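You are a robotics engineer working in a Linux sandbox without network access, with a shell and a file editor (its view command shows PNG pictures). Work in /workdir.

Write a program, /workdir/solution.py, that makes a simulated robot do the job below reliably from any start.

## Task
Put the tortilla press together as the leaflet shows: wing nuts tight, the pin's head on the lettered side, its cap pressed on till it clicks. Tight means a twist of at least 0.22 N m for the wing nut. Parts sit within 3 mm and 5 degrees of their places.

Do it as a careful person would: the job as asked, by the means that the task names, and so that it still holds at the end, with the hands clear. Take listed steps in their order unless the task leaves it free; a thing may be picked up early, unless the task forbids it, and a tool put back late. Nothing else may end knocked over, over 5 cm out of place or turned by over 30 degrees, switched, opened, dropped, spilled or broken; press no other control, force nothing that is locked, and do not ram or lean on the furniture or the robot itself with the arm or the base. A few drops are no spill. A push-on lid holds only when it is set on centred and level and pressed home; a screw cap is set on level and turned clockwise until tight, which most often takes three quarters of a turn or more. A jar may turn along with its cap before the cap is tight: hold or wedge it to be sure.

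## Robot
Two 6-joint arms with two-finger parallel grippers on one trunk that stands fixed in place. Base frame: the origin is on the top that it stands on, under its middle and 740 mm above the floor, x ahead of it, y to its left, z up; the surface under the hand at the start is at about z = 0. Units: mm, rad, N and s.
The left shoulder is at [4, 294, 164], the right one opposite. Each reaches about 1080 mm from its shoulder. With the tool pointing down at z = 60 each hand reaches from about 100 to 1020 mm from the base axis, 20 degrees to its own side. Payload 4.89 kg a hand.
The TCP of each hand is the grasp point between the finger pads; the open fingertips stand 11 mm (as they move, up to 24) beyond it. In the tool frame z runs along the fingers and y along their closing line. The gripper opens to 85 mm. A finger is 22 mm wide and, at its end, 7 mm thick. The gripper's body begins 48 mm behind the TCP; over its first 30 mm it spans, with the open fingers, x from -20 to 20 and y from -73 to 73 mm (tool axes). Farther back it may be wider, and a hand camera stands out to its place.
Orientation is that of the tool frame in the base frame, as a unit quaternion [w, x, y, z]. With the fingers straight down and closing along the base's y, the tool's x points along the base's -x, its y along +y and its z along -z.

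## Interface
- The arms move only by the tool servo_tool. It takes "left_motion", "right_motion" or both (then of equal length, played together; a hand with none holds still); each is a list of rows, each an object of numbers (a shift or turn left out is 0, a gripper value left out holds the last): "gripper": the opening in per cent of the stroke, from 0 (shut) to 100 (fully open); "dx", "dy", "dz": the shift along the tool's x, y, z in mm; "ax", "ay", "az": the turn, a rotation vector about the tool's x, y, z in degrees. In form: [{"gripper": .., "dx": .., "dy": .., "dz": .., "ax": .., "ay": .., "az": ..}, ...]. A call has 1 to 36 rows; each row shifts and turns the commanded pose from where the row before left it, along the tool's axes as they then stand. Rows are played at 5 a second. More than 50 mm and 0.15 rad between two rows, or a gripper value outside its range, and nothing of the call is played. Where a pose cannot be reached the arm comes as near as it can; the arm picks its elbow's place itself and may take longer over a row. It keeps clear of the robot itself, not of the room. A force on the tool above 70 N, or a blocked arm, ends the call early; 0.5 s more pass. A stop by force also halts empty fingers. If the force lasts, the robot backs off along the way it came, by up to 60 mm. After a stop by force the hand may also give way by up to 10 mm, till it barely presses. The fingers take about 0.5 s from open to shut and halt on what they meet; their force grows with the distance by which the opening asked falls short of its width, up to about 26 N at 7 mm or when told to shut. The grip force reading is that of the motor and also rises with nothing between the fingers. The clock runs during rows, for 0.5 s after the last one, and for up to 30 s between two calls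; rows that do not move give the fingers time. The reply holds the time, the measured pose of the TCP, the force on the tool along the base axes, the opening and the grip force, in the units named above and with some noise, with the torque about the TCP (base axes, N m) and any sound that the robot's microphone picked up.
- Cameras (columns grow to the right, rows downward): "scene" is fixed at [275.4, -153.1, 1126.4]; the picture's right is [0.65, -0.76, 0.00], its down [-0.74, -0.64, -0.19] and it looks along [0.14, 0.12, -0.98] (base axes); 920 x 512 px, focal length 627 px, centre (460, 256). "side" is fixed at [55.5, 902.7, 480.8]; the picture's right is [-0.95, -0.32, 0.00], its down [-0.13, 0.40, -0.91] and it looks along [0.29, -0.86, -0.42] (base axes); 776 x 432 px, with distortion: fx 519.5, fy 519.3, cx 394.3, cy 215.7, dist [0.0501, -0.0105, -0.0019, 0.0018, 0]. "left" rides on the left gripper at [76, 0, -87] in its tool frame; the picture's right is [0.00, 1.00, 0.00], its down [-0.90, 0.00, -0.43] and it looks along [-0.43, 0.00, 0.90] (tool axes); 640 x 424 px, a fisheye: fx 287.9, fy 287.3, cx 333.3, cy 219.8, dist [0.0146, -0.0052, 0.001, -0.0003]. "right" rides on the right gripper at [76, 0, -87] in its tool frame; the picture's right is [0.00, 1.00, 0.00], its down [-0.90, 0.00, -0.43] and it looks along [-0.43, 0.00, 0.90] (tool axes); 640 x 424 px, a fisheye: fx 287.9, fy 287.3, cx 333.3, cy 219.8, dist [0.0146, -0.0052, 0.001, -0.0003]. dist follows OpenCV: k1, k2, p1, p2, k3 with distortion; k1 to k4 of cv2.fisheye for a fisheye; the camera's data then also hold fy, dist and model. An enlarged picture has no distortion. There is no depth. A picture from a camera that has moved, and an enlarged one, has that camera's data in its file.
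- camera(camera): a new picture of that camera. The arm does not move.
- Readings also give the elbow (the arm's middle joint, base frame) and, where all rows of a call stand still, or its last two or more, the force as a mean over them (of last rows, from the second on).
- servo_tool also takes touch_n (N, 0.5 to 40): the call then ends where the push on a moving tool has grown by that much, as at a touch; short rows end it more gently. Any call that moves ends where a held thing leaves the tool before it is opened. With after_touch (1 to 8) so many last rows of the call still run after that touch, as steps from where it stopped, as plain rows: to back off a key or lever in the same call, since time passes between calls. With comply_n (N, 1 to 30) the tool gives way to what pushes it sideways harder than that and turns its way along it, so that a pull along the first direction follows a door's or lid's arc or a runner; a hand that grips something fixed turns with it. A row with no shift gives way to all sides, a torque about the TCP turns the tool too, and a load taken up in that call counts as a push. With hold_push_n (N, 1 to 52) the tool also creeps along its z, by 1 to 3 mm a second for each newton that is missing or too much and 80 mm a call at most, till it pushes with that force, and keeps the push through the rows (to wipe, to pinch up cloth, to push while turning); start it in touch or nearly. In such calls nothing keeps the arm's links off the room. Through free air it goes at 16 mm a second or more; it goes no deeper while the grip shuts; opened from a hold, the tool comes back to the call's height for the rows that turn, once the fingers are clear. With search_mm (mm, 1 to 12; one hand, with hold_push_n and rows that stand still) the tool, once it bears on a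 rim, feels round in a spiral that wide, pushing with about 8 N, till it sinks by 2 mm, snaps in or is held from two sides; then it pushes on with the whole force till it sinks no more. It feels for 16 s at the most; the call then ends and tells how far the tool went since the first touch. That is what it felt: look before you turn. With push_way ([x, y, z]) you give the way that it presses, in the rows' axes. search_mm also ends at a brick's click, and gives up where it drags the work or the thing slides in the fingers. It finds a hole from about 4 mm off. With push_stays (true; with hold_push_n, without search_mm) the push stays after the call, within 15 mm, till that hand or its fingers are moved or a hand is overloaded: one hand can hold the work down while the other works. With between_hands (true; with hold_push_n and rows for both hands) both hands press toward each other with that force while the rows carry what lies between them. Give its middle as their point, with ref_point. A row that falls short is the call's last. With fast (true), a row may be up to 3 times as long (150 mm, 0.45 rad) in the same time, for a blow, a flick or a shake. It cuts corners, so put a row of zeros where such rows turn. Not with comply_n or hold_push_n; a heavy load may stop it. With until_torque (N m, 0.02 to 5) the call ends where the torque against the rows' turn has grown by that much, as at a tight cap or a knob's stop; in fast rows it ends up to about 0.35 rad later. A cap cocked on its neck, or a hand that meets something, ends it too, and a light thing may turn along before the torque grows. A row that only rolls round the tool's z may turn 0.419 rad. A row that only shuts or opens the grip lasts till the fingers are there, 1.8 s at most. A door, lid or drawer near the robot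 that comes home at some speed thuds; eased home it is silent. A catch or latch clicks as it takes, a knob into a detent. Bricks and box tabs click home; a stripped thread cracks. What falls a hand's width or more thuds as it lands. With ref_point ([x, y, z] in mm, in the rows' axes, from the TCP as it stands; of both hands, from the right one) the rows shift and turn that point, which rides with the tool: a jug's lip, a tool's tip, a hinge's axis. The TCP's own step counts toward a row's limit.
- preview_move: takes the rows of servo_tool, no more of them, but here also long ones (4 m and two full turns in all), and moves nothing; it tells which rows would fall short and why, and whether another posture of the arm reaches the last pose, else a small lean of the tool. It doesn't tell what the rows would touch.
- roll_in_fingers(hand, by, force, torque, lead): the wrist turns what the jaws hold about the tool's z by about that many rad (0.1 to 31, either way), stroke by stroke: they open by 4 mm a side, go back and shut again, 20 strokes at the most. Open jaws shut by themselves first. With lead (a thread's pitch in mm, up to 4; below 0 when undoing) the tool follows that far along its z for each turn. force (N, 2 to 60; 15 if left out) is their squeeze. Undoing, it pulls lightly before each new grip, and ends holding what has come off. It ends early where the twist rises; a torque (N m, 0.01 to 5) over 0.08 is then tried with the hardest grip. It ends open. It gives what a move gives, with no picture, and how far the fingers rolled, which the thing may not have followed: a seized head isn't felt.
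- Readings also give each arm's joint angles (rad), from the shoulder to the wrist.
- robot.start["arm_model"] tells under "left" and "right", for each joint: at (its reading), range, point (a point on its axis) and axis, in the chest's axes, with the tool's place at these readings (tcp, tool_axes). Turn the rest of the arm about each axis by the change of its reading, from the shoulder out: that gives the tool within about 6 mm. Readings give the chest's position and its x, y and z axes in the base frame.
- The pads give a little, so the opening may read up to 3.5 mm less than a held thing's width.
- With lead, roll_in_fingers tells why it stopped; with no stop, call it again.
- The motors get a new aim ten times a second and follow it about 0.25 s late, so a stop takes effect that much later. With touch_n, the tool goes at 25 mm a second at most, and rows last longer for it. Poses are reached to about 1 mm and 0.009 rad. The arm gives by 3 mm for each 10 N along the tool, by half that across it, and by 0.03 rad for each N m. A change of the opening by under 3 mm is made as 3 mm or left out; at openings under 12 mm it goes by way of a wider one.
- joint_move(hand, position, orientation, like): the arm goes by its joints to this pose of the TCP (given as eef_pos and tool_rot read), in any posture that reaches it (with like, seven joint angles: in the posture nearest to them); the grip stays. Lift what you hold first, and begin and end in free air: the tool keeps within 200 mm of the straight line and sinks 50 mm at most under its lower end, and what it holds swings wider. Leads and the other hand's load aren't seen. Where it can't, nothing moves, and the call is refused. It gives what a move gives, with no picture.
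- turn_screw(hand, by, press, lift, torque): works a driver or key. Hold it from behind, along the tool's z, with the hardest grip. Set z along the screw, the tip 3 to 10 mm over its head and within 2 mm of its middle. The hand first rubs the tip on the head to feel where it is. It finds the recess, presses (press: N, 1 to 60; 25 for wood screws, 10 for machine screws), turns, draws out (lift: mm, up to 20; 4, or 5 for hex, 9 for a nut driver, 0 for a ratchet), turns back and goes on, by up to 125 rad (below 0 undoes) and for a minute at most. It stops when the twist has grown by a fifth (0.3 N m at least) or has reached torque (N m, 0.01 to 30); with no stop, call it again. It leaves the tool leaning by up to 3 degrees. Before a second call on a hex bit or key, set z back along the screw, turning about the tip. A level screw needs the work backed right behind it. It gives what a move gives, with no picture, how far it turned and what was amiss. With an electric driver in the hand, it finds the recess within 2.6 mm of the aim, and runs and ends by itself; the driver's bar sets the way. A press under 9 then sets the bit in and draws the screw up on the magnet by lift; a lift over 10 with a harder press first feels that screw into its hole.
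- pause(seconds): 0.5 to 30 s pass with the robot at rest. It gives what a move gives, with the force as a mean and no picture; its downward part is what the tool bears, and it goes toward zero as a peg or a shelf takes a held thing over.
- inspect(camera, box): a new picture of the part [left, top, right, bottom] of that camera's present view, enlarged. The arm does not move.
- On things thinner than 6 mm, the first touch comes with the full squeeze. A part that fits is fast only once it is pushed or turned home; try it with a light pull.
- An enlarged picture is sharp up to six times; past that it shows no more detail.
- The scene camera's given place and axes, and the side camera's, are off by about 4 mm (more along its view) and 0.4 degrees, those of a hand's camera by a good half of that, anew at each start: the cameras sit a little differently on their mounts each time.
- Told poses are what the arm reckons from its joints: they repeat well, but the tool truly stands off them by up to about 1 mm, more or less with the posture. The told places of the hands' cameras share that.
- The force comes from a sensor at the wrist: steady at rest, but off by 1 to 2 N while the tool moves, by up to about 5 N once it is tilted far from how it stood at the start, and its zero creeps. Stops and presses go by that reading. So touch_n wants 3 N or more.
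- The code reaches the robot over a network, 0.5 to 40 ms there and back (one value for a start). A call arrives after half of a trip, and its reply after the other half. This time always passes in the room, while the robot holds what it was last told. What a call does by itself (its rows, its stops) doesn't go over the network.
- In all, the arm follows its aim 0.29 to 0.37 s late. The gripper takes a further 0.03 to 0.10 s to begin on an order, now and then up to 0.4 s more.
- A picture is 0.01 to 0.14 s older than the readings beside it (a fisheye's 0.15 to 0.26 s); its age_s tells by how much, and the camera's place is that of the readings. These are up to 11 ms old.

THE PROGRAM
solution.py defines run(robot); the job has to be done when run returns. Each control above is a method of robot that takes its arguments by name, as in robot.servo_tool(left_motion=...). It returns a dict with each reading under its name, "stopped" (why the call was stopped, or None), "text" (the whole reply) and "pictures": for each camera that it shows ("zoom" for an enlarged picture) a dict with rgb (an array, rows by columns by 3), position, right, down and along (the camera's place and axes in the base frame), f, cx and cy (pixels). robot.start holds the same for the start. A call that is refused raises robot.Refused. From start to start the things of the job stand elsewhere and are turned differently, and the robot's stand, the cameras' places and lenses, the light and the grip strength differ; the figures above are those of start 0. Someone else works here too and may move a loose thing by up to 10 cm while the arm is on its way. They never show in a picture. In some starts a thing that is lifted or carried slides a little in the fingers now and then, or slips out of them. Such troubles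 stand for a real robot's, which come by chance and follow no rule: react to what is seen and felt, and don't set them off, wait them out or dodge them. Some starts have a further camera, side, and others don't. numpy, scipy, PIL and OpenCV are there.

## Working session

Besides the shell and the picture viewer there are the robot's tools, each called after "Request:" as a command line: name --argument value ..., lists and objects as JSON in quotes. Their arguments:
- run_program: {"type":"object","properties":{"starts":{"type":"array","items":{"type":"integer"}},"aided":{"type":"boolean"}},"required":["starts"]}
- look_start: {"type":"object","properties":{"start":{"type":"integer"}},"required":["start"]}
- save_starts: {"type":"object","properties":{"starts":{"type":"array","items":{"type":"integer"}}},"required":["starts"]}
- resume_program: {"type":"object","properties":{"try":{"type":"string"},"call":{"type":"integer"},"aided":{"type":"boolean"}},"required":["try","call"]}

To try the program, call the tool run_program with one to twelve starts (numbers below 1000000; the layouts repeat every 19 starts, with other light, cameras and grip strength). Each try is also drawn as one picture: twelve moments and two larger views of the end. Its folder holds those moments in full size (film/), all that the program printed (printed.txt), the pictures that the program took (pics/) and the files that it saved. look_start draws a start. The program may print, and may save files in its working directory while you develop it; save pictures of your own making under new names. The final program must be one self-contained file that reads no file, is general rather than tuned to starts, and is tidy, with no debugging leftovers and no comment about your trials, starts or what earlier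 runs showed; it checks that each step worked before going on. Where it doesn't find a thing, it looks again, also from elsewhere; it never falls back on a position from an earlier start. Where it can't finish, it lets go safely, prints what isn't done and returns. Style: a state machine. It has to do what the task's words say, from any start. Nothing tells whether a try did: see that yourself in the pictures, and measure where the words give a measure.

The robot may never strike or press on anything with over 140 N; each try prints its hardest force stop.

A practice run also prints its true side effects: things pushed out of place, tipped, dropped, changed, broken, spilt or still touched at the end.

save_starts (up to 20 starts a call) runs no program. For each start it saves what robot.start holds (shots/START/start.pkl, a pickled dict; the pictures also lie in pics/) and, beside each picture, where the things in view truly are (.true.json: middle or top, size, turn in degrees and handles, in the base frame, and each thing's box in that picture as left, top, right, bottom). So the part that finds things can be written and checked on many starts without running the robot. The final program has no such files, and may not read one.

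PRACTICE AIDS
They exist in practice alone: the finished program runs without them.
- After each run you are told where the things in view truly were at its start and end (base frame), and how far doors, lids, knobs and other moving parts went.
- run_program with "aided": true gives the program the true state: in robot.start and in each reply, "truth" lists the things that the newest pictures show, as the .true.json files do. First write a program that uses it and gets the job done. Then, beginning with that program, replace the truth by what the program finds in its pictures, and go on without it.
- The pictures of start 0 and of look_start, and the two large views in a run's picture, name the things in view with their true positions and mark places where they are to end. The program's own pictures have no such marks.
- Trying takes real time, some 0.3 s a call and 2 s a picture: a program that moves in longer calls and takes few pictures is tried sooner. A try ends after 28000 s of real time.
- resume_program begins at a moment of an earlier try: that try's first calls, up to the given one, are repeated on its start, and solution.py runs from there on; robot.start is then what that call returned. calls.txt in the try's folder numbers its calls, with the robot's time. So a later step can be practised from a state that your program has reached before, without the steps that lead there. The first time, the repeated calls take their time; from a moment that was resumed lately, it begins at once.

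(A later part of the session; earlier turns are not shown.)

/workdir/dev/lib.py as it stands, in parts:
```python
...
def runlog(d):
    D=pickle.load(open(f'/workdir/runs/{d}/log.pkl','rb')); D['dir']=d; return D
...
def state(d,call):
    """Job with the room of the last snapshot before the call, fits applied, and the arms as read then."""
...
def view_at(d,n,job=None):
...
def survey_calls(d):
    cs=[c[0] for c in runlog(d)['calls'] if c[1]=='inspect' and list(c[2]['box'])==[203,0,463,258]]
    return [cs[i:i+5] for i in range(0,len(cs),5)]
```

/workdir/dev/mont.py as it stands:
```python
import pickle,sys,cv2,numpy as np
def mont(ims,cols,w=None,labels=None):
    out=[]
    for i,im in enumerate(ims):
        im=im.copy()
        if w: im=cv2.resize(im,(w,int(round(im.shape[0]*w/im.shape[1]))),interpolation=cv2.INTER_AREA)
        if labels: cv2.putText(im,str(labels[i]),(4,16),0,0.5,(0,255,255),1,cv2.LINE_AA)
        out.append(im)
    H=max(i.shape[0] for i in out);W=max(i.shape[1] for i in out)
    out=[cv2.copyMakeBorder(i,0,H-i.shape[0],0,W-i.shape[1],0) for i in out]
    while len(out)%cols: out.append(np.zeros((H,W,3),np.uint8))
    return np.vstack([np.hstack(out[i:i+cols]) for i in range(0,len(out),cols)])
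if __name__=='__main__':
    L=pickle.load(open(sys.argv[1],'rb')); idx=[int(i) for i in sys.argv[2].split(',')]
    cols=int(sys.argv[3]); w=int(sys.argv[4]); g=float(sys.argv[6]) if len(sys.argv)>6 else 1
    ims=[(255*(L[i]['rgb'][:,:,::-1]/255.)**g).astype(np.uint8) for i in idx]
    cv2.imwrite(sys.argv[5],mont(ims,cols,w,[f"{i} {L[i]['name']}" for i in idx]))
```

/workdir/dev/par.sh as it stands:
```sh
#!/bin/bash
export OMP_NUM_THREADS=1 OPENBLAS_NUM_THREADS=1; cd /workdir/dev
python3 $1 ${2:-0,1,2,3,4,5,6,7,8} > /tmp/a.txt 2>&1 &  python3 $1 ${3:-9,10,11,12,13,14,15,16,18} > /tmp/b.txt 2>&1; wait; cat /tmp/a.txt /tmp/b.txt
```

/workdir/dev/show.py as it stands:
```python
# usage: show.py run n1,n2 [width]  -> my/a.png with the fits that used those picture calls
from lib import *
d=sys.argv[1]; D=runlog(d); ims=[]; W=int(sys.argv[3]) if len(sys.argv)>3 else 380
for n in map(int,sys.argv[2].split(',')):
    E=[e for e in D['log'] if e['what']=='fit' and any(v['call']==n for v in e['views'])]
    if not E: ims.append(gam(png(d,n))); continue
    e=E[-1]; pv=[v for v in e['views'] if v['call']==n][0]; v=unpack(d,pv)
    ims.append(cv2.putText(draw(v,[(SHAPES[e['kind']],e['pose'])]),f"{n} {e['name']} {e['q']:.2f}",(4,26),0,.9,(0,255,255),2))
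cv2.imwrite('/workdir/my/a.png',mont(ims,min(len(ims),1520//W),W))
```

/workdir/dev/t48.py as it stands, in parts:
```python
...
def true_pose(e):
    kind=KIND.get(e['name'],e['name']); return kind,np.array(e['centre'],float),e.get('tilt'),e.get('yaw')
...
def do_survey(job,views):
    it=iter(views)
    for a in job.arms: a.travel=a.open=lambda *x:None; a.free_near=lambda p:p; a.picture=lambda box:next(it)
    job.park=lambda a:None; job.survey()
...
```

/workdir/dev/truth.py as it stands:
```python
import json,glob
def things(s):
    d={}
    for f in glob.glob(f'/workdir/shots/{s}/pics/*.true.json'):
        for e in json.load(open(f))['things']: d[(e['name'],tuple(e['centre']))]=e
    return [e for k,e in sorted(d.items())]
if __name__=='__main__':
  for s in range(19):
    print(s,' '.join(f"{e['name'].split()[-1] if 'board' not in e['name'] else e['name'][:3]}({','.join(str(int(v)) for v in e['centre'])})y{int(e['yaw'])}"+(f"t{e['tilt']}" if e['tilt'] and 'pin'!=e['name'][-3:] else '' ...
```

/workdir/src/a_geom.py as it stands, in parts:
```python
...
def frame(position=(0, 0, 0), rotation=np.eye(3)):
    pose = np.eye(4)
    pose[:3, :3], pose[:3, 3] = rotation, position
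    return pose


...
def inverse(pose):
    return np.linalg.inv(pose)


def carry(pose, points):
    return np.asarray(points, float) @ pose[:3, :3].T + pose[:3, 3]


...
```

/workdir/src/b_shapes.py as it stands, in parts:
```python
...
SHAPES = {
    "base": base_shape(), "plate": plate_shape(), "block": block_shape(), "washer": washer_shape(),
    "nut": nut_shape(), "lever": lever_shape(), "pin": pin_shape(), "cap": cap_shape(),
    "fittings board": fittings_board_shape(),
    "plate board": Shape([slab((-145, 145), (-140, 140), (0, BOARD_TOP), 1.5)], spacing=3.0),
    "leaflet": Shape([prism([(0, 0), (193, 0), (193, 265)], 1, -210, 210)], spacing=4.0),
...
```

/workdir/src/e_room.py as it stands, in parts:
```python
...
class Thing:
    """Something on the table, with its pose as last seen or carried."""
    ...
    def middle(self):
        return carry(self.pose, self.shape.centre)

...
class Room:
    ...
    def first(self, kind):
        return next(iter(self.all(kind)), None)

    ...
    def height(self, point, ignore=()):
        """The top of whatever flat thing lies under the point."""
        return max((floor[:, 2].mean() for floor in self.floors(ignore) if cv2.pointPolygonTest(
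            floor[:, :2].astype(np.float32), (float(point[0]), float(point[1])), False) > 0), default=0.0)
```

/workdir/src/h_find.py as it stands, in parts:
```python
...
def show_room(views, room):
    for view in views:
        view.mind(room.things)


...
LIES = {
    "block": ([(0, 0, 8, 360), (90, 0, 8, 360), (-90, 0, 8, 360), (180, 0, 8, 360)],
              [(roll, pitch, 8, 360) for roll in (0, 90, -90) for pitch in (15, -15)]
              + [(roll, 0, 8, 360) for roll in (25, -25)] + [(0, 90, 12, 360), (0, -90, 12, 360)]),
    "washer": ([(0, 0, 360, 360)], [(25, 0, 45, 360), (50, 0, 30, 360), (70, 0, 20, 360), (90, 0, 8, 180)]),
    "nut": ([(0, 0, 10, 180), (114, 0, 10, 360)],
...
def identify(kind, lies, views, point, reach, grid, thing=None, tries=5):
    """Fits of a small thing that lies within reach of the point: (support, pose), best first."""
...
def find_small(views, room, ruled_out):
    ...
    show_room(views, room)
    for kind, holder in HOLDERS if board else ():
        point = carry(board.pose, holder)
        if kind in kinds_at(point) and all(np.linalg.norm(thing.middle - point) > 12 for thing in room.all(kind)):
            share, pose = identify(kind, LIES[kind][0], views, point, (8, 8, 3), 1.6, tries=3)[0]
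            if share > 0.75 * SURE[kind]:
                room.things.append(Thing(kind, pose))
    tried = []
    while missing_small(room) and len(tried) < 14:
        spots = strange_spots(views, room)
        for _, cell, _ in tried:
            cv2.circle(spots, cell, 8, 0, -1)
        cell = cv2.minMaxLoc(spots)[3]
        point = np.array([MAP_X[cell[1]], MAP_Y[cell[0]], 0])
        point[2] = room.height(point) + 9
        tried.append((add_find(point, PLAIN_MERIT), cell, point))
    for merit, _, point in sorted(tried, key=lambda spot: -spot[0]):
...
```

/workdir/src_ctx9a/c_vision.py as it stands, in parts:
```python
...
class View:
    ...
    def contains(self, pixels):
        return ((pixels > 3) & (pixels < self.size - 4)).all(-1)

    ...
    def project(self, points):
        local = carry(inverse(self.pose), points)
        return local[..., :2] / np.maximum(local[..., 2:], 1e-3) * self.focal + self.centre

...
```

```bash
cd /workdir/dev; cat > t52.py <<'E'
import t48,lib
from t48 import *
d='038_start1027'
D=runlog(d); calls=survey_calls(d)[0]; views=[view_at(D,n) for n in calls]
snap=[e['snap'] for e in D['log'] if e['what']=='snap' and e['snap']['n']>=calls[-1]][0]
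job=state(d,snap['n']); print([(t.kind,t.middle.round()) for t in job.room.things])
ns=lib.name_spot
def n2(k,v,r,p):
    o=ns(k,v,r,p); print(k,p,round(o[0],2),o[1],o[1] and carry(o[2],SHAPES[o[1]].centre).round()); return o
lib.name_spot=n2
job.room.things[:]=[Thing('unseen',frame())]; job.surveys=0; do_survey(job,views)
b=job.room.first('fittings board'); print(b.pose, carry(inverse(b.pose),[446,-343,19]))
print([e for c in D['calls'] if c[0] in calls for e in (c[3].get('truth') or []) if 'nut' in e['name']][:3])
E
python3 t52.py; grep -n "nut" ../runs/038_start1027/trace.txt | head -20
```

```text
[('base', array([351.,  35.,  53.])), ('plate', array([432., 417.,  37.])), ('plate board', array([392., 416.,   5.])), ('fittings board', array([ 378., -240.,   11.])), ('leaflet', array([633.,  93., 135.])), ('lever', array([262., 359.,  21.])), ('washer', array([ 398., -180.,   19.])), ('washer', array([ 398., -240.,   19.])), ('pin', array([ 390., -306.,   21.])), ('cap', array([ 427., -112.,    9.])), ('block', array([ 211., -200.,   13.])), ('block', array([ 299., -243.,   22.])), ('nut', array([ 446., -343.,   19.])), ('nut', array([ 531., -236.,    8.]))]
['block', 'nut', 'cap'] [ 428. -118.    9.] 0.48 cap [ 427. -112.    9.]
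['block', 'nut', 'cap'] [ 198. -194.    9.] 0.74 block [ 211. -200.   13.]
['block', 'nut', 'cap'] [ 426. -102.    9.] 0.52 cap [ 428. -113.    7.]
['block', 'nut', 'cap'] [ 444.   -344.     18.98] 0.5 nut [ 451. -347.    5.]
['block', 'nut', 'cap'] [ 316.   -254.     18.98] 0.71 block [ 299. -243.   22.]
['nut', 'cap'] [ 528. -232.    9.] 0.5 nut [ 531. -236.    8.]
['nut', 'cap'] [ 412. -122.    9.] 0.41 cap [ 428. -112.    6.]
['nut', 'cap'] [484.   336.    18.97] 0.33 nut [488. 326.   7.]
['nut', 'cap'] [ 534. -248.    9.] 0.46 nut [ 530. -236.   12.]
['nut', 'cap'] [498. -20.   9.] 0.19 nut [509.  -4.   5.]
['nut', 'cap'] [388.   336.    18.97] 0.21 nut [384. 325.  21.]
['nut', 'cap'] [ 526. -216.    9.] 0.49 nut [ 531. -236.    8.]
['nut', 'cap'] [ 444. -122.    9.] 0.41 cap [ 428. -112.    9.]
['nut', 'cap'] [522.   336.    18.97] 0.22 nut [519. 336.  18.]
['nut', 'cap'] [ 426. -102.    9.] 0.52 cap [ 428. -113.    7.]
['nut'] [ 528. -232.    9.] 0.5 nut [ 531. -236.    8.]
['nut'] [ 444.   -344.     18.98] 0.5 nut [ 451. -347.    5.]
[] [ 526. -216.    9.] 0.0 None None
[] [ 428. -118.    9.] 0.0 None None
[] [ 534. -248.    9.] 0.0 None None
[] [ 444. -122.    9.] 0.0 None None
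[] [ 412. -122.    9.] 0.0 None None
[] [484.   336.    18.97] 0.0 None None
[[  -0.      1.      0.    378.12]
 [  -1.     -0.      0.   -240.05]
 [   0.     -0.      1.      0.  ]
 [   0.      0.      0.      1.  ]] [102.88  67.97  19.  ]
[{'name': 'wing nut', 'centre': [532.0, -235.0, 10.0], 'size': [36.0, 14.0, 20.0], 'yaw': 102.0, 'tilt': 0, 'foot_top_z': [0.0, 20.0]}, {'name': 'wing nut', 'centre': [446.0, -343.0, 20.0], 'size': [36.0, 14.0, 20.0], 'yaw': -179.0, 'tilt': 0, 'foot_top_z': [10.0, 30.0]}, {'name': 'wing nut', 'centre': [532.0, -235.0, 10.0], 'size': [36.0, 14.0, 20.0], 'yaw': 102.0, 'tilt': 0, 'foot_top_z': [0.0, 20.0]}]
3:    base [351, 35, 53]; plate [432, 417, 37]; plate board [392, 416, 5]; fittings board [378, -240, 11]; leaflet [633, 93, 135]; lever [262, 359, 21]; washer [398, -180, 19]; washer [398, -240, 19]; pin [390, -306, 21]; cap [427, -112, 9]; block [211, -200, 13]; block [299, -243, 22]; nut [446, -343, 19]; nut [531, -236, 8]
20:    base [350, 35, 56]; plate board [392, 416, 5]; fittings board [378, -240, 11]; leaflet [633, 93, 135]; lever [262, 359, 21]; plate [340, 34, 52]; washer [398, -180, 19]; washer [398, -240, 19]; pin [390, -306, 21]; cap [427, -112, 9]; block [211, -200, 13]; block [299, -243, 22]; nut [446, -343, 19]; nut [531, -236, 8]
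80:    base [350, 34, 57]; plate board [392, 416, 5]; fittings board [378, -240, 11]; leaflet [633, 93, 135]; lever [262, 359, 21]; washer [398, -180, 19]; washer [398, -240, 19]; pin [390, -306, 21]; cap [427, -112, 9]; nut [446, -343, 19]; nut [531, -236, 8]; block [317, -230, 21]
152:inspect call 286 t=517 cpu=98 mem=325 wing nut on the plain side
153:   grounded nut -0.4
154:   examine nut q=0.84 moved [ 0.1  0.3  1.5 -1.3  3.8  1.2] pics [288, 290] 
160:   confirm nut q=0.91 moved [ 0.1 -0.1  0.   0.   0.  -0.6] pics [298] 
161:   measure_hold nut q=0.91 moved [-0.3  0.1  0.  -0.3 -0.2  0.1] pics [304] 
164:setback INJECT nut 0.4 [ 413. -216.  129.]
165:setback: the nut slipped out of the fingers
168:    base [349, 33, 57]; plate board [392, 416, 5]; fittings board [379, -240, 11]; leaflet [633, 93, 135]; lever [262, 359, 21]; pin [389, -305, 21]; cap [427, -112, 9]; nut [531, -236, 8]; nut [419, -223, 18]
170:inspect call 317 t=570 cpu=103 mem=342 wing nut on the plain side
171:   grounded nut 0.3
172:   examine nut q=0.85 moved [  0.7  -0.6   2.   -2.8 -11.1   8.9] pics [319, 321] 
178:   confirm nut q=0.92 moved [-0.3  0.4  0.   0.  -0.   0.1] pics [329] 
179:   measure_hold nut q=0.91 moved [-0.4 -0.1  0.   0.2 -0.5  0.3] pics [336] 
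181:   measure_hold nut q=0.89 moved [ 0.   0.   0.   0.3 -0.2  0.5] pics [338] 
197:inspect call 398 t=758 cpu=106 mem=342 wing nut on the lettered side
198:   grounded nut 0.5
199:   examine nut q=0.82 moved [ 0.1 -1.2 -1.3  0.   1.6  2.8] pics [401, 403] 
```

```bash
cd /workdir; sed -n 1,224p src/c_vision.py
```

```text
# ---------------------------------------------------------------- fitting shapes to pictures

DIRECTIONS = 8


def tones(rgb, blur):
    """Logarithmic brightness, redness and yellowness."""
    level = np.log(cv2.GaussianBlur(rgb.astype(np.float32), (0, 0), blur) + 12)
    return np.dstack([level.mean(2), 1.5 * (level[..., 0] - level[..., 1]), level[..., 1] - level[..., 2]])


def edge_maps(image, window=11):
    """Contrast of the crisp edges across each direction, and the level of the grain."""
    gx, gy = cv2.Sobel(image, -1, 1, 0, scale=1 / 8), cv2.Sobel(image, -1, 0, 1, scale=1 / 8)
    xx, xy, yy = (gx * gx).sum(2), (gx * gy).sum(2), (gy * gy).sum(2)
    maps = []
    for t in np.arange(DIRECTIONS) * np.pi / DIRECTIONS:
        across = float(np.cos(t) ** 2) * xx + float(np.sin(2 * t)) * xy + float(np.sin(t) ** 2) * yy
        sharp = np.sqrt(np.maximum(0, across - 1.5 * (xx + yy - across)))
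        maps.append(cv2.morphologyEx(sharp, cv2.MORPH_TOPHAT, np.ones((window, window), np.uint8)))
    return np.array(maps), float(np.sqrt(np.median(xx + yy)))


def direction_bins(normals):
    return np.round(np.arctan2(normals[:, 1], normals[:, 0]) * DIRECTIONS / np.pi).astype(int) % DIRECTIONS


def fisheye_pixels(lens, points):
    """Where points, given in the camera's frame, lie in its wide picture."""
    slant = np.arctan2(np.linalg.norm(points[..., :2], axis=-1, keepdims=True), points[..., 2:])
    bent = slant * (1 + sum(k * slant ** (2 * n + 2) for n, k in enumerate(lens["dist"])))
    return unit(points[..., :2]) * bent * (lens["f"], lens["fy"]) + (lens["cx"], lens["cy"])


class View:
    """An enlarged picture with its camera's pose and what may stand in the way.

    The blockers are (thing or None, shape, pose) as they stood then, the fingers first.
    """

    def __init__(self, picture, pose, blockers, capsules):
        self.rgb, self.pose, self.blockers, self.capsules = picture["rgb"], pose, blockers, capsules
        self.focal = picture["f"]
        self.centre = np.array([picture["cx"], picture["cy"]]) - 0.5
        self.size = np.array(self.rgb.shape[1::-1])

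    @cached_property
    def tones(self):
        return tones(self.rgb, 1.2)

    @cached_property
    def edges(self):
        return edge_maps(self.tones)

    @cached_property
    def robot_mask(self):
        """Where the robot's own links and fingers stand in the picture."""
        _, fingers, tool = self.blockers[0]
        mask = self.silhouette(fingers.solids, tool, 2)
        for *middle, radius in beads(self.capsules):
            depth = carry(inverse(self.pose), middle)[2]
            if depth > 2 * radius:
                slant = np.linalg.norm(middle - self.pose[:3, 3]) / depth
                cv2.circle(mask, self.project(middle).astype(int), int((radius + 22) * slant * self.scale(middle)), 1, -1)
        return mask

    def silhouette(self, solids, pose, grow=0.0):
        """Where the solids, grown by so many mm, stand in the picture."""
        mask = np.zeros(self.size[::-1], np.uint8)
        for solid in solids:
            corners = carry(pose, solid.corners)
            if carry(inverse(self.pose), corners)[:, 2].min() > 15:
                hull = cv2.convexHull(np.round(self.project(corners)).astype(np.int32))
                cv2.fillConvexPoly(mask, hull, 1)
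                cv2.polylines(mask, [hull], True, 1, 1 + round(2 * grow * self.scale(corners.mean(0))))
        return mask

    def contains(self, pixels):
        return ((pixels > 3) & (pixels < self.size - 4)).all(-1)

    def colours(self, points, thing=None):
        """The tones at those of the points that are in sight."""
        pixels = np.round(self.project(points)).astype(int)
        seen = self.contains(pixels) & ~self.covered(points, thing)
        return self.tones[pixels[seen, 1], pixels[seen, 0]]

    def strength(self, contrast):
        grain = self.edges[1]
        return np.clip((contrast - 0.8 * grain) / (0.004 + 1.5 * grain), 0, 1)

    def project(self, points):
        local = carry(inverse(self.pose), points)
        return local[..., :2] / np.maximum(local[..., 2:], 1e-3) * self.focal + self.centre

    def scale(self, point):
        """Pixels to a mm at this point."""
        return self.focal / max(carry(inverse(self.pose), point)[2], 20.0)

    def mind(self, things):
        """Take the things as blockers, a little low so that none hides what lies on it."""
        self.blockers[1:] = [(thing, thing.shape, moved(thing.pose, -2 * Z)) for thing in things]

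    def covered(self, points, thing):
        """Which of the points are hidden by anything but this thing."""
        hidden = np.zeros(len(points), bool)
        for owner, shape, pose in self.blockers:
            if owner is None or owner is not thing:
                back = inverse(pose)
                hidden |= shape.hides(carry(back, points), carry(back, self.pose[:3, 3]), 0.5)
        return hidden

    def outline(self, shape, pose, thing=None, blocked=True):
        """The shape's edge points in sight: index, pixel and direction across the edge."""
        index = shape.outline(carry(inverse(pose), self.pose[:3, 3]))
        points = carry(pose, shape.points[index])
        pixels = self.project(points)
        along = self.project(points + 0.1 * shape.tangents[index] @ pose[:3, :3].T) - pixels
        keep = self.contains(pixels) & (np.linalg.norm(along, axis=1) > 0.03 * self.scale(carry(pose, shape.centre)))
        if blocked:
            keep[keep] = ~self.covered(points[keep], thing)
        return index[keep], pixels[keep], unit(along[keep])[:, ::-1] * (1, -1)

    def nearest_edges(self, pixels, normals, reach):
        """Offset (px) to the likeliest edge across each point, and its strength."""
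        steps = np.arange(-reach - 1, reach + 2)
        stack = self.edges[0].reshape(-1, self.size[0])
        rows = direction_bins(normals)[:, None] * self.size[1]
        profile = 0
        for aside in (-2, 0, 2):
            spots = (pixels + aside * normals[:, ::-1] * (1, -1))[:, None] + steps[:, None] * normals[:, None]
            spots = np.clip(spots, 0, self.size - 1.01)
            profile = profile + cv2.remap(stack, spots[..., 0].astype(np.float32),
                                          (spots[..., 1] + rows).astype(np.float32), cv2.INTER_LINEAR) / 3
        before, middle, after = profile[:, :-2], profile[:, 1:-1], profile[:, 2:]
        peaks = np.where((middle >= after) & (middle > before), middle, 0)
        merit = (self.strength(peaks) + 0.3 * peaks / (peaks + 0.03)) * np.exp(-(steps[1:-1] / reach) ** 2)
        pick = np.arange(len(pixels)), merit.argmax(1)
        curve = np.minimum(before[pick] - 2 * middle[pick] + after[pick], -1e-9)
        offset = steps[1:-1][pick[1]] + np.clip(0.5 * (before[pick] - after[pick]) / curve, -0.5, 0.5)
        return offset, self.strength(peaks[pick])


def refine(sights, pose, pivot, spread, reaches=(2.5, 1.5, 1.0, 0.6), thing=None, prior=None):
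    """Move the pose till the edges of each (shape, view) lie on those of the picture.

    The spread says how far, in mm and degrees about the pivot's axes, it may stray from the prior.
    """
    prior = pose if prior is None else prior
    stiffness = 1 / np.r_[spread[:3], np.radians(spread[3:])] ** 2
    back = inverse(pivot)
    for reach in reaches:
        slopes, misses, trust = [], [], []
        for shape, view in sights:
            index, pixels, normals = view.outline(shape, pose, thing)
            if len(index) < 4:
                continue
            points = carry(back @ pose, shape.points[index])
            scale = view.scale(carry(pivot, points.mean(0)))
            offset, strength = view.nearest_edges(pixels, normals, max(3, round(reach * scale)))
            moves = [np.tile(axis, (len(points), 1)) for axis in (X, Y, Z)]
            moves += [np.cross(axis, points) for axis in (X, Y, Z)]
            slopes.append(np.column_stack(
                [np.sum((view.project(carry(pivot, points + 1e-3 * move)) - pixels) * normals, 1) for move in moves])
                / (1e-3 * scale))
            misses.append(offset / scale)
            weights = shape.weights[index]
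            trust.append(strength * weights * 1500 / max(weights.sum(), 60))
        if not slopes:
            break
        slopes, misses, trust = np.vstack(slopes), np.concatenate(misses), np.concatenate(trust)
        strayed = untwist(back @ pose @ inverse(prior) @ pivot)
        step = np.zeros(6)
        for width in reach * np.array([1, 0.7, 0.5, 0.4, 0.35, 0.35]):
            weighted = slopes.T * trust / (1 + ((slopes @ step - misses) / width) ** 2) ** 2
            step = np.linalg.solve(weighted @ slopes + np.diag(stiffness), weighted @ misses - stiffness * strayed)
        pose = pivot @ twist(step) @ back @ pose
    return pose


def support(shape, pose, views, thing=None, slack=0.35):
    """The share of the shape's edges in sight that the pictures bear out."""
    found, total = 0.0, 5.0
    for view in views:
        index, pixels, normals = view.outline(shape, pose, thing)
        if len(index):
            width = max(1.3, slack * view.scale(carry(pose, shape.points[index].mean(0))))
            offset, strength = view.nearest_edges(pixels, normals, int(1.5 * width + 2))
            found += shape.weights[index] @ (strength * np.exp(-(offset / width) ** 4))
            total += shape.weights[index].sum()
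    return found / total


def slide(shape, poses, views, reach, thing=None, grid=0.8):
    """Shift each pose, all about the same middle, to where it matches best; best ones first."""
    middle = carry(poses[0], shape.centre)
    offsets = np.stack(np.meshgrid(*[np.arange(-round(r / grid / k), round(r / grid / k) + 1) * grid * k
                                     for r, k in zip(reach, (1, 1, 2))]), -1).reshape(-1, 3)
    tables = []
    for view in views:
        zoom = min(1.0, 1 / (grid * view.scale(middle)))
        cells = np.round((view.project(middle + offsets) - view.project(middle)) * zoom).astype(int)
        border = int(np.abs(cells).max()) + 1
        kernel = np.ones((2 * round(0.7 / zoom) + 1,) * 2, np.uint8)
        maps = [cv2.resize(cv2.dilate(view.strength(cv2.blur(m, (3, 3))), kernel), None, fx=zoom, fy=zoom,
                           interpolation=cv2.INTER_AREA) for m in view.edges[0]]
        maps = np.pad([cv2.GaussianBlur(m, (0, 0), 0.7) for m in maps], ((0, 0), (border,) * 2, (border,) * 2))
        windows = np.lib.stride_tricks.sliding_window_view(maps, (2 * border + 1,) * 2, (1, 2))
        tables.append((view, zoom, cells + border, windows))
    ranked = []
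    for pose in poses:
        found, total = np.zeros(len(offsets)), 5.0
        for view, zoom, cells, windows in tables:
            index, pixels, normals = view.outline(shape, pose, thing, blocked=len(poses) == 1)
            some = slice(None, None, len(index) // 150 + 1)
            x, y = np.minimum((pixels[some] + 0.5) * zoom, np.array(windows.shape[2:0:-1]) - 1).astype(int).T
            weights = shape.weights[index[some]].astype(np.float32) * some.step
            table = np.tensordot(weights, windows[direction_bins(normals[some]), y, x], 1)
            found += table[cells[:, 1], cells[:, 0]]
            total += weights.sum()
        best = found.argmax()
        ranked.append((found[best] / total, moved(pose, offsets[best])))
    return [pose for _, pose in sorted(ranked, key=lambda entry: -entry[0])]
```

```bash
cd /workdir/dev; cat > t53.py <<'E'
# accuracy of name_spot's fit at true spots
import t48,lib
from t48 import *
rng=np.random.default_rng(0)
runs=sorted(os.path.basename(d) for d in glob.glob('/workdir/runs/'+os.environ.get('PAT','03[58]_start*')))
res={}
for d in runs[int(sys.argv[1])::2]:
    D=runlog(d); calls=survey_calls(d)[0]; views=[view_at(D,n) for n in calls]
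    snap=[e['snap'] for e in D['log'] if e['what']=='snap' and e['snap']['n']>=calls[-1]][0]
    job=state(d,snap['n']); room=job.room
    T={}
    for c in D['calls']:
        if c[0] in calls and c[3].get('truth'):
            for e in c[3]['truth']: T[e['name'],tuple(np.round(e['centre']))]=true_pose(e)
    room.things[:]=[t for t in room.things if t.kind not in('nut','cap','block')]
    for kind,c,tilt,yaw in T.values():
        if kind not in('nut','cap'): continue
        p=c+np.r_[rng.normal(size=2)*4,0]; p[2]=room.height(p)+9
        vs=[v for v in views if v.contains(v.project(p))]; show_room(vs,room); sh=SHAPES[kind]
        for name,tries,rz,dz in (('t3',3,8,0),('t6',6,8,0),('t3z4',3,4,0),('t6z4',6,4,0),('t6z0',6,0,0)):
            q,pose=identify(kind,LIES[kind][0],vs,p+dz*Z,(sh.radius,sh.radius,rz),1.6,tries=tries)[0]
            res.setdefault(name,[]).append((np.linalg.norm(carry(pose,sh.centre)-c),q))
for k,v in res.items():
    v=np.array(v); print(k,len(v),'median',np.median(v[:,0]).round(1),'worst',np.sort(v[:,0])[-6:].round(0),'q',v[:,1].mean().round(3))
E
time ./par.sh t53.py 0 1
```

```text
t3 30 median 1.8 worst [ 5.  5.  7.  7.  8. 12.] q 0.629
t6 30 median 1.9 worst [ 5.  7.  7.  8. 12. 12.] q 0.633
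t3z4 30 median 1.7 worst [4. 5. 6. 7. 8. 8.] q 0.632
t6z4 30 median 1.8 worst [4. 4. 5. 7. 8. 8.] q 0.634
t6z0 30 median 1.7 worst [4. 4. 5. 7. 7. 8.] q 0.634
t3 30 median 2.6 worst [ 5.  5.  6.  7.  8. 12.] q 0.666
t6 30 median 2.4 worst [ 5.  5.  6.  8.  8. 12.] q 0.667
t3z4 30 median 2.6 worst [5. 5. 6. 6. 7. 9.] q 0.658
t6z4 30 median 2.5 worst [5. 5. 6. 6. 8. 9.] q 0.659
t6z0 30 median 2.3 worst [4. 4. 5. 5. 6. 8.] q 0.667
real	0m39.793s
user	1m13.563s
sys	0m0.512s
```

```bash
cd /workdir; sed -i 's/len(tried) < 14/len(tried) < 20/' src/h_find.py; grep -n "lever" runs/038_start1039/trace.txt | cut -c1-220 | tail -30; echo; grep -n "lever" runs/038_start1042/trace.txt | cut -c1-150 | tail -14;  echo; grep -n "lever" runs/035_start1010/trace.txt | cut -c1-150 | tail -14
```

```text
395:inspect call 902 t=1667 cpu=340 mem=372 lever
396:   examine lever q=0.32 moved [  0.5  -0.2   0.4  -1.1 140.7 106.8] pics [904, 906, 908, 910] 
397:setback: a close look does not show the lever
400:    base [366, 57, 66]; fittings board [364, -240, 11]; leaflet [620, 57, 135]; plate board [383, 390, 5]; lever [285, 39, 22]; pin [377, -305, 21]; cap [278, -247, 19]
402:inspect call 922 t=1720 cpu=363 mem=372 lever
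403:setback: neither hand has a sight of the lever
406:    base [366, 57, 66]; fittings board [364, -240, 11]; leaflet [620, 57, 135]; plate board [383, 390, 5]; lever [453, 24, 11]; pin [377, -305, 21]; cap [278, -247, 19]
408:inspect call 933 t=1751 cpu=378 mem=372 lever
409:setback: neither hand has a sight of the lever
412:    base [366, 57, 66]; fittings board [364, -240, 11]; leaflet [620, 57, 135]; plate board [383, 390, 5]; lever [281, 54, -46]; pin [377, -305, 21]; cap [278, -247, 19]
414:inspect call 944 t=1780 cpu=390 mem=372 lever
418:    fittings board [364, -240, 11]; leaflet [620, 57, 135]; plate board [383, 390, 5]; base [366, 49, 57]; lever [386, 527, 56]; pin [377, -305, 21]; cap [278, -247, 19]
420:inspect call 956 t=1809 cpu=407 mem=372 lever
421:   examine lever q=0.12 moved [  2.7   1.5  -1.6 137.6   0.2  -0.9] pics [958, 960, 962, 964] 
422:setback: a close look does not show the lever
425:    fittings board [364, -240, 11]; leaflet [620, 57, 135]; plate board [383, 390, 5]; base [366, 49, 57]; lever [419, 16, 50]; pin [377, -305, 21]; cap [278, -247, 19]
427:inspect call 975 t=1856 cpu=427 mem=372 lever
431:    fittings board [364, -240, 11]; leaflet [620, 57, 135]; base [366, 49, 57]; plate board [389, 390, 5]; lever [292, 92, 34]; pin [377, -305, 21]; cap [278, -247, 19]
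433:inspect call 986 t=1885 cpu=443 mem=372 lever
434:setback: neither hand has a sight of the lever
437:    fittings board [364, -240, 11]; leaflet [620, 57, 135]; base [366, 49, 57]; plate board [389, 390, 5]; lever [374, 522, 72]; pin [377, -305, 21]; cap [278, -247, 19]
439:inspect call 998 t=1916 cpu=454 mem=372 lever
440:   examine lever q=0.16 moved [ -2.1   3.6  -2.6 -11.2 -12.  174.4] pics [1000, 1002, 1004, 1006] 
441:setback: a close look does not show the lever
446:setback: the lever was not found
449:    fittings board [364, -240, 11]; leaflet [620, 57, 135]; base [366, 49, 57]; plate board [389, 390, 5]; lever [452, 24, -2]; pin [377, -305, 21]; cap [278, -247, 19]
451:inspect call 1028 t=1982 cpu=490 mem=372 lever
452:setback: neither hand has a sight of the lever
456:not done: the lever
457:not done: the lever pin

242:   examine lever q=0.79 moved [ -7.8   2.7   2.  105.4   2.   -2.3] pics [530, 532, 534, 536] 
246:   confirm lever q=0.78 moved [-0.   0.1  0.1 -0.   0.1 -0.2] pics [540, 541] 
247:   measure_hold lever q=0.72 moved [ 0.  -0.3 -0.3 -0.   0.3 -0.3] pics [547, 548] 
251:inspect call 553 t=1209 cpu=192 mem=301 lever
252:   examine lever q=0.69 moved [ -1.1   8.2  -9.9  -2.7  42.6 174.1] pics [556, 558, 560, 562] 
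258:   confirm lever q=0.93 moved [-6.  -0.2 -0.1  0.   0.  -0.2] pics [570, 571] 
259:   measure_hold lever q=0.85 moved [-3.7  0.   0.4  0.  -0.5  0.1] pics [578, 579] 
261:   measure_hold lever q=0.84 moved [-3.7  0.   0.3 -0.  -0.5  0. ] pics [582, 583] 
268:   measure_hold lever q=0.97 moved [-3.7 -0.1 -2.2  0.   2.8 -0.1] pics [596, 597] 
275:   best_fit lever q=0.95 moved [ 0.1  0.6 -0.1 -0.2 -0.7  0.4] pics [606, 608] 
276:verify lever 1.5 0.8 [ 0.12 -0.18 -1.5 ]
279:inspect call 608 t=1311 cpu=200 mem=301 lever pin
297:inspect call 643 t=1386 cpu=207 mem=351 lever pin
316:verify lever pin 1.1 1.0 [ 0.1   0.42 -0.37]

351:inspect call 722 t=1448 cpu=110 mem=334 lever pin
378:inspect call 779 t=1591 cpu=120 mem=334 lever pin
406:inspect call 835 t=1728 cpu=129 mem=334 lever pin
417:inspect call 858 t=1789 cpu=141 mem=334 lever pin
454:setback: the lever pin does not go in
460:inspect call 931 t=1974 cpu=152 mem=341 lever pin
495:inspect call 998 t=2131 cpu=162 mem=346 lever pin
531:inspect call 1068 t=2295 cpu=173 mem=349 lever pin
567:inspect call 1140 t=2477 cpu=184 mem=350 lever pin
602:inspect call 1215 t=2677 cpu=195 mem=352 lever pin
637:inspect call 1283 t=2852 cpu=205 mem=353 lever pin
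673:inspect call 1352 t=3018 cpu=217 mem=355 lever pin
700:inspect call 1407 t=3151 cpu=228 mem=356 lever pin
726:not done: the lever pin
```

```bash
cd /workdir; cat src/b_shapes.py | sed -n 60,154p; cat src/j_places.py
```

```text
    wing = np.array([(5.6, 1.2), (12, 3.1), (18, 11.3), (18, 17.3), (15.1, 20), (10.4, 19.3), (5.5, 8.8)])
    return Shape([lathe([(7, 0), (7, 8.4), (6.45, 9)])] + [prism(wing * (side, 1), 1, -1.8, 1.8) for side in SIDES],
                 [rim(3.8, 2, 9, 1), rim(3.8, 2, 0, -1)], 0.7)


def lever_shape():
    """Origin in the hole, x toward the handle."""
    return Shape([prism([(250, -12), (250, 12)] + arc((0, 0), 12, 90, 270, 13), 1, -11, 11)],
                 [rim(4.6, 1, side * 11, side) for side in SIDES], 1.5)


def pin_shape():
    """Origin on the head's outer face, z toward the tip."""
    return Shape([lathe([(8, 0), (11, 3), (11, PIN_HEAD - 2), (9.2, PIN_HEAD)]),
                  lathe([(4, PIN_HEAD), (4, PIN_LENGTH - 2.8), (2.2, PIN_LENGTH)])], spacing=0.8)


def cap_shape():
    """Origin in the mouth, z toward the closed end."""
    return Shape([lathe([(10, 0), (10, CAP_HEIGHT - 3), (7, CAP_HEIGHT)])], [rim(5.5, 2, 0, -1)], 0.7)


def fittings_board_shape():
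    """The board with two ridges for the washers and two cradles for the pin."""
    solids = [slab((-110, 110), (-120, 120), (0, BOARD_TOP), 1.5)]
    solids += [box((x - 4, x + 4), (0, 40), (BOARD_TOP, RIDGE_TOP)) for x in (-60, 0)]
    for y in (-6, 29):
        solids += [box((50, 80), (y - 4, y + 4), (BOARD_TOP, 17))]
        solids += [box(np.add(65, span(side, 4.6, 9.8)), (y - 4, y + 4), (17, 22)) for side in SIDES]
    return Shape(solids, spacing=2.0)


SHAPES = {
    "base": base_shape(), "plate": plate_shape(), "block": block_shape(), "washer": washer_shape(),
    "nut": nut_shape(), "lever": lever_shape(), "pin": pin_shape(), "cap": cap_shape(),
    "fittings board": fittings_board_shape(),
    "plate board": Shape([slab((-145, 145), (-140, 140), (0, BOARD_TOP), 1.5)], spacing=3.0),
    "leaflet": Shape([prism([(0, 0), (193, 0), (193, 265)], 1, -210, 210)], spacing=4.0),
    "unseen": Shape([box((300, 900), (-800, 800), (0, 220))], spacing=50.0),
}
POST = base_shape(whole=False)
STUDS = {side: Shape([stud_solid(side)], spacing=0.5) for side in SIDES}
# The things that others may lie on, with the number of their first solids that have a level top.
FLATS = {"base": 1, "plate": 2, "fittings board": 1, "plate board": 1}


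# ---------------------------------------------------------------- the gripper, in the tool frame

STROKE = 85.0
CAMERA_MOUNT = frame((76, 0, -87), np.array([[0, 1, 0], [-0.9025, 0, -0.4307], [-0.4307, 0, 0.9025]]).T)


def fingertip(width):
    """How far the fingertips stand beyond the TCP at this opening."""
    return float(np.sqrt(57.15 ** 2 - (width / 2 - 5.6) ** 2)) - 32.7


def finger_pads(width, rounded=False):
    """The pads look rounded, but meet things with square corners."""
    half, tip = width / 2, fingertip(width)
    end = arc((6, tip - 5), 5, 0, 90, 5) + arc((-6, tip - 5), 5, 90, 180, 5) if rounded else [(11, tip), (-11, tip)]
    pad = [(-11, tip - 37.4), (11, tip - 37.4)] + end
    return [prism(pad, 1, *span(side, half + 0.15, half + 6.8)) for side in SIDES]


def finger_links(width):
    half, tip = width / 2, fingertip(width)
    wide = 65 + 0.2 * half
    link = np.array([(half, tip - 38), (half + 26, tip - 40), (half + 33, tip - 46), (wide, -60 - 0.6 * half),
                     (wide, -75 - 0.5 * half), (38, -100), (0, -100), (0, -48)])
    return ([box((-7.5, 7.5), span(side, half + 6.8, half + 14), (tip - 40, tip - 6.5)) for side in SIDES]
            + [prism(link * (side, 1), 0, -18, 18) for side in SIDES])


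HOUSING = Shape([lathe([(38, -142), (38, -100)]), box((36, 101), (-20, 20), (-120, -83)),
                 box((-56, -30), (-18, 18), (-122, -84))], spacing=3.0)


@lru_cache(maxsize=None)
def jaws(width):
    """The fingers at a whole number of mm, and points all over the hand."""
    fingers = Shape(finger_pads(width) + finger_links(width), spacing=3.0)
    tips = Shape(finger_pads(width), spacing=0.7).skin
    return fingers, np.vstack([tips[tips[:, 2] > fingertip(width) - 16], fingers.points, HOUSING.skin])


@lru_cache(maxsize=None)
def hand_balls(width):
    """Balls that cover the hand: rows of a middle and a radius."""
    half, tip = width / 2, fingertip(width)
    balls = [(0, 0, -121, 44), (0, 0, -72, 30), (54, 0, -101, 31), (84, 0, -101, 32), (-43, 0, -103, 29)]
    for side in SIDES:
        balls += [(0, side * (half + 5), tip - 8, 13.5), (0, side * (half + 6), tip - 27, 16),
                  (0, side * (half + 17), tip - 52, 26), (0, side * (40 + 0.3 * half), -66 - 0.55 * half, 32)]
    return np.array(balls, float)


# ---------------------------------------------------------------- the places in the press

# For each part, in mm along its way in: the stretch over which it may meet the press, how far before that it
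# hovers to be lined up, and how far short of its place the hand may stay.
ENTRIES = {"plate": (6, 6, 6), "block": (36, 24, 2.2), "washer": (12, 24, 7), "nut": (10, 24, 8),
           "lever": (32, 24, 2.2), "pin": (75, 8, 2.2), "cap": (11, 8, 4)}
STROKE_TURN, STROKE_OPENING = 180.0, 46.0
PIN_SAG = 0.7


class Place:
    """Where a part goes and the way it comes in, in the base's frame.

    Its key point (in its own frame) has to line up with the landmark, a piece of the base seen at the sight points.
    """

    def __init__(self, name, kind, pose, way, key, landmark, sights):
        self.name, self.kind, self.pose, self.way = name, kind, pose, way
        self.key, self.landmark, self.sights = np.array(key, float), landmark, np.array(sights, float)
        self.entry, self.hover, self.slack = ENTRIES[kind]
        self.twins = spins(Z, 15) if kind == "nut" else TWINS[kind]
        self.thing = None


def press_places():
    """The places in the leaflet's order."""
    tips = {side: (STUD_X, side * STUD_Y, STUD_TOP) for side in SIDES}
    names = {1: "plain", -1: "lettered"}
    places = [Place("top plate", "plate", shift(AXLE_X, 0, BASE_TOP), -Z, (0, 0, 9),
                    Shape([stud_solid(side) for side in SIDES], spacing=0.5), list(tips.values()))]
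    for kind, title, x, z, key in (("block", "bearing block", STUD_X - BLOCK_HOLE, BASE_TOP + 12, (BLOCK_HOLE, 0, -12)),
                                   ("washer", "washer", STUD_X, BLOCK_TOP + 1, (0, 0, 0)),
                                   ("nut", "wing nut", STUD_X, BLOCK_TOP + 2, (0, 0, 0))):
        places += [Place(f"{title} on the {names[side]} side", kind, shift(x, side * STUD_Y, z), -Z, key,
                         STUDS[side], [tips[side]]) for side in SIDES]
    pivot, lying = shift(PIVOT_X, 0, PIVOT_Z), turn(X, -90)
    return places + [
        Place("lever", "lever", pivot, -Z, (0, 0, 0), POST, [(PIVOT_X, 0, 112)]),
        Place("lever pin", "pin", pivot @ lying @ shift(z=-POST_HALF - PIN_HEAD), Y, (0, 0, PIN_LENGTH), POST,
              [(PIVOT_X, -POST_HALF - 7, PIVOT_Z + 5)]),
        Place("pin cap", "cap", shift(z=-PIN_SAG) @ pivot @ lying @ shift(z=POST_HALF + 2.5), -Y, (0, 0, 0), POST,
              [(PIVOT_X, POST_HALF + 7, PIVOT_Z + 5)])]


def placing_path(place, tool, way):
    """The tool poses that putting a part in its place passes through, the last one first."""
    if place.kind == "washer":
        tool = moved(tool, -4.5 * way)
    path = [moved(tool, -back * way) for back in (0, place.entry / 2, place.entry + 3, place.entry + place.hover)]
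    if place.kind == "nut":
        return [moved(tool, 3 * Z) @ turn(Z, degrees) for degrees in np.linspace(STROKE_TURN + 10, 20, 6)] + path[1:]
    return [moved(tool, 25 * Z)] + path if abs(way[2]) < 0.5 else path


def backing_tools(head):
    """Poses in which shut fingers bear on the pin's head, whose face has this pose."""
    tools = []
    for spin, flip, tilt in product(spins(Z, 20), SIDES, (0, 20, 40, 60)):
        contact = np.array([11 * flip, 0, fingertip(0) - (0 if tilt else 9)])
        square = frame(rotation=np.column_stack([flip * Z, -flip * Y, X]))
        tools.append(head @ spin @ square @ turn(Y, flip * tilt) @ shift(*-contact))
    return tools


def backing(arm, pin, partner_tools):
    """The handiest pose for backing the pin while the other hand is at those poses, with its cost."""
    head = levelled("pin", pin.pose)
    others = np.vstack([arm.partner.body(arm.partner.linkage.solve(tool)) for tool in partner_tools])
    for cost, tool in sorted(((awkwardness(arm, tool), tool) for tool in backing_tools(head)),
                             key=lambda option: option[0])[:24]:
        path = [moved(tool, back * head[:3, 2]) for back in (6, 0, -12)]
        if (cost < np.inf and leeway(arm, path, 0, [pin], others) > 1.5
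                and arm.overhead(path[-1], others, 0) is not None):
            return cost, tool
    return np.inf, None


def rate_placing(place, room, thing):
    way = room.first("base").pose[:3, :3] @ place.way

    def rate(arm, grip, tool):
        path = placing_path(place, tool, way)
        openings = ((STROKE_OPENING, 0),) if place.kind == "nut" else ((grip.width + 9, 0), (grip.width + 4, 1))
        if arm.overhead(path[-1], width=grip.width) is None:
            return np.inf, 0
        cost, opening = min((extra + tightness(leeway(arm, path, opening, [thing])), opening)
                            for opening, extra in openings)
        if place.kind == "cap" and cost < np.inf:
            cost += backing(arm.partner, room.first("pin"), [moved(tool, 5 * way), path[-1]])[0]
        return cost, opening
    return rate


def fit_for_placing(kind, grip):
    """A nut has to be held square to be turned."""
    return kind != "nut" or (grip.tool[2, 2] < -0.99 and np.linalg.norm(inverse(grip.tool)[:2, 3]) < 3.8)
```

```bash
cd /workdir; sed -n 375,402p runs/038_start1039/trace.txt | cut -c1-250; cd dev; python3 show.py 038_start1039 893,895,897,904,906,908,910 420; python3 - <<'E'
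from lib import *
D=runlog('038_start1039')
for c in D['calls']:
    if 880<c[0]<912 and c[3].get('truth'):
        print(c[0],c[1],[(e['centre'],e['yaw'],e['tilt']) for e in c[3]['truth'] if 'lever' in e['name'] and 'pin' not in e['name']])
E
```

```text
recover call 850 t=1579 cpu=313 mem=372 
survey call 850 t=1579 cpu=313 mem=372 
    base [370, 52, 56]; fittings board [364, -240, 11]; leaflet [620, 57, 135]; lever [276, 387, 24]; plate board [383, 390, 5]; pin [377, -305, 21]; cap [278, -247, 19]
choose call 863 t=1598 cpu=315 mem=372 
inspect call 863 t=1598 cpu=315 mem=372 lever
   examine lever q=0.96 moved [  0.4   6.9  -1.2  -1.  125.  129. ] pics [865, 867, 869, 871] 
make_plan call 871 t=1608 cpu=319 mem=372 
   plan left staging=False w22 g1.2 take 3.4/30deg/o36 put 1.6/30deg
sight_place call 872 t=1615 cpu=319 mem=372 
   locate_base base q=0.46 moved [-4.9 -4.3 10.  -0.   0.   0. ] pics [874, 876] 
pick call 876 t=1623 cpu=320 mem=372 
   confirm lever q=0.65 moved [-9.9  0.7 -0.  -0.  -0.9 -0.4] pics [879, 880] 
   measure_hold lever q=0.56 moved [-1.7  1.3 -0.2  0.4 -0.8  2.1] pics [886, 887] 
align call 887 t=1639 cpu=321 mem=372 
setback INJECT lever 0.95 [371.  65. 188.]
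setback: the lever slipped out of the fingers
recover call 889 t=1646 cpu=321 mem=372 
survey call 889 t=1646 cpu=321 mem=372 
    base [366, 57, 66]; fittings board [364, -240, 11]; leaflet [620, 57, 135]; plate board [383, 390, 5]; lever [396, 32, 112]; pin [377, -305, 21]; cap [278, -247, 19]
choose call 902 t=1667 cpu=340 mem=372 
inspect call 902 t=1667 cpu=340 mem=372 lever
   examine lever q=0.32 moved [  0.5  -0.2   0.4  -1.1 140.7 106.8] pics [904, 906, 908, 910] 
setback: a close look does not show the lever
recover call 910 t=1696 cpu=346 mem=372 
survey call 910 t=1696 cpu=346 mem=372 
    base [366, 57, 66]; fittings board [364, -240, 11]; leaflet [620, 57, 135]; plate board [383, 390, 5]; lever [285, 39, 22]; pin [377, -305, 21]; cap [278, -247, 19]
choose call 922 t=1720 cpu=363 mem=372 
inspect call 922 t=1720 cpu=363 mem=372 lever
881 servo_tool [([278.0, 390.0, 22.0], -91.0, 0)]
882 servo_tool [([278.0, 390.0, 22.0], -91.0, 0)]
883 servo_tool [([278.0, 390.0, 22.0], -91.0, 0)]
884 servo_tool [([274.0, 390.0, 22.0], -91.0, 0)]
885 servo_tool [([274.0, 390.0, 67.0], -91.0, 0)]
886 inspect [([274.0, 390.0, 67.0], -91.0, 0)]
887 inspect [([274.0, 390.0, 67.0], -91.0, 0)]
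888 servo_tool [([398.0, 40.0, 92.0], -81.0, 180)]
889 servo_tool [([398.0, 40.0, 92.0], -81.0, 180)]
890 servo_tool [([398.0, 40.0, 92.0], -81.0, 180)]
891 servo_tool [([398.0, 40.0, 92.0], -81.0, 180)]
892 inspect [([398.0, 40.0, 92.0], -81.0, 180)]
893 servo_tool [([398.0, 40.0, 92.0], -81.0, 180)]
894 inspect [([398.0, 40.0, 92.0], -81.0, 180)]
895 servo_tool [([398.0, 40.0, 92.0], -81.0, 180)]
896 inspect [([398.0, 40.0, 92.0], -81.0, 180)]
897 servo_tool [([398.0, 40.0, 92.0], -81.0, 180)]
898 servo_tool [([398.0, 40.0, 92.0], -81.0, 180)]
899 servo_tool [([398.0, 40.0, 92.0], -81.0, 180)]
900 inspect [([398.0, 40.0, 92.0], -81.0, 180)]
901 servo_tool [([398.0, 40.0, 92.0], -81.0, 180)]
902 inspect [([398.0, 40.0, 92.0], -81.0, 180)]
903 servo_tool [([398.0, 40.0, 92.0], -81.0, 180)]
904 inspect [([398.0, 40.0, 92.0], -81.0, 180)]
905 servo_tool [([398.0, 40.0, 92.0], -81.0, 180)]
906 inspect [([398.0, 40.0, 92.0], -81.0, 180)]
907 servo_tool [([398.0, 40.0, 92.0], -81.0, 180)]
908 inspect [([398.0, 40.0, 92.0], -81.0, 180)]
909 servo_tool [([398.0, 40.0, 92.0], -81.0, 180)]
910 inspect [([398.0, 40.0, 92.0], -81.0, 180)]
911 servo_tool [([398.0, 40.0, 92.0], -81.0, 180)]Traceback (most recent call last):
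  File "/workdir/dev/show.py", line 6, in <module>
    if not E: ims.append(gam(png(d,n))); continue
                             ~~~^^^^^
  File "/workdir/dev/lib.py", line 29, in png
    return np.ascontiguousarray(cv2.imread(pngs(d)[call])[:,:,::-1])
                                           ~~~~~~~^^^^^^
KeyError: 893
```

```bash
cd /workdir/dev; python3 show.py 038_start1039 894,896,904,906,908,910 420
```

```text
(no output)
```

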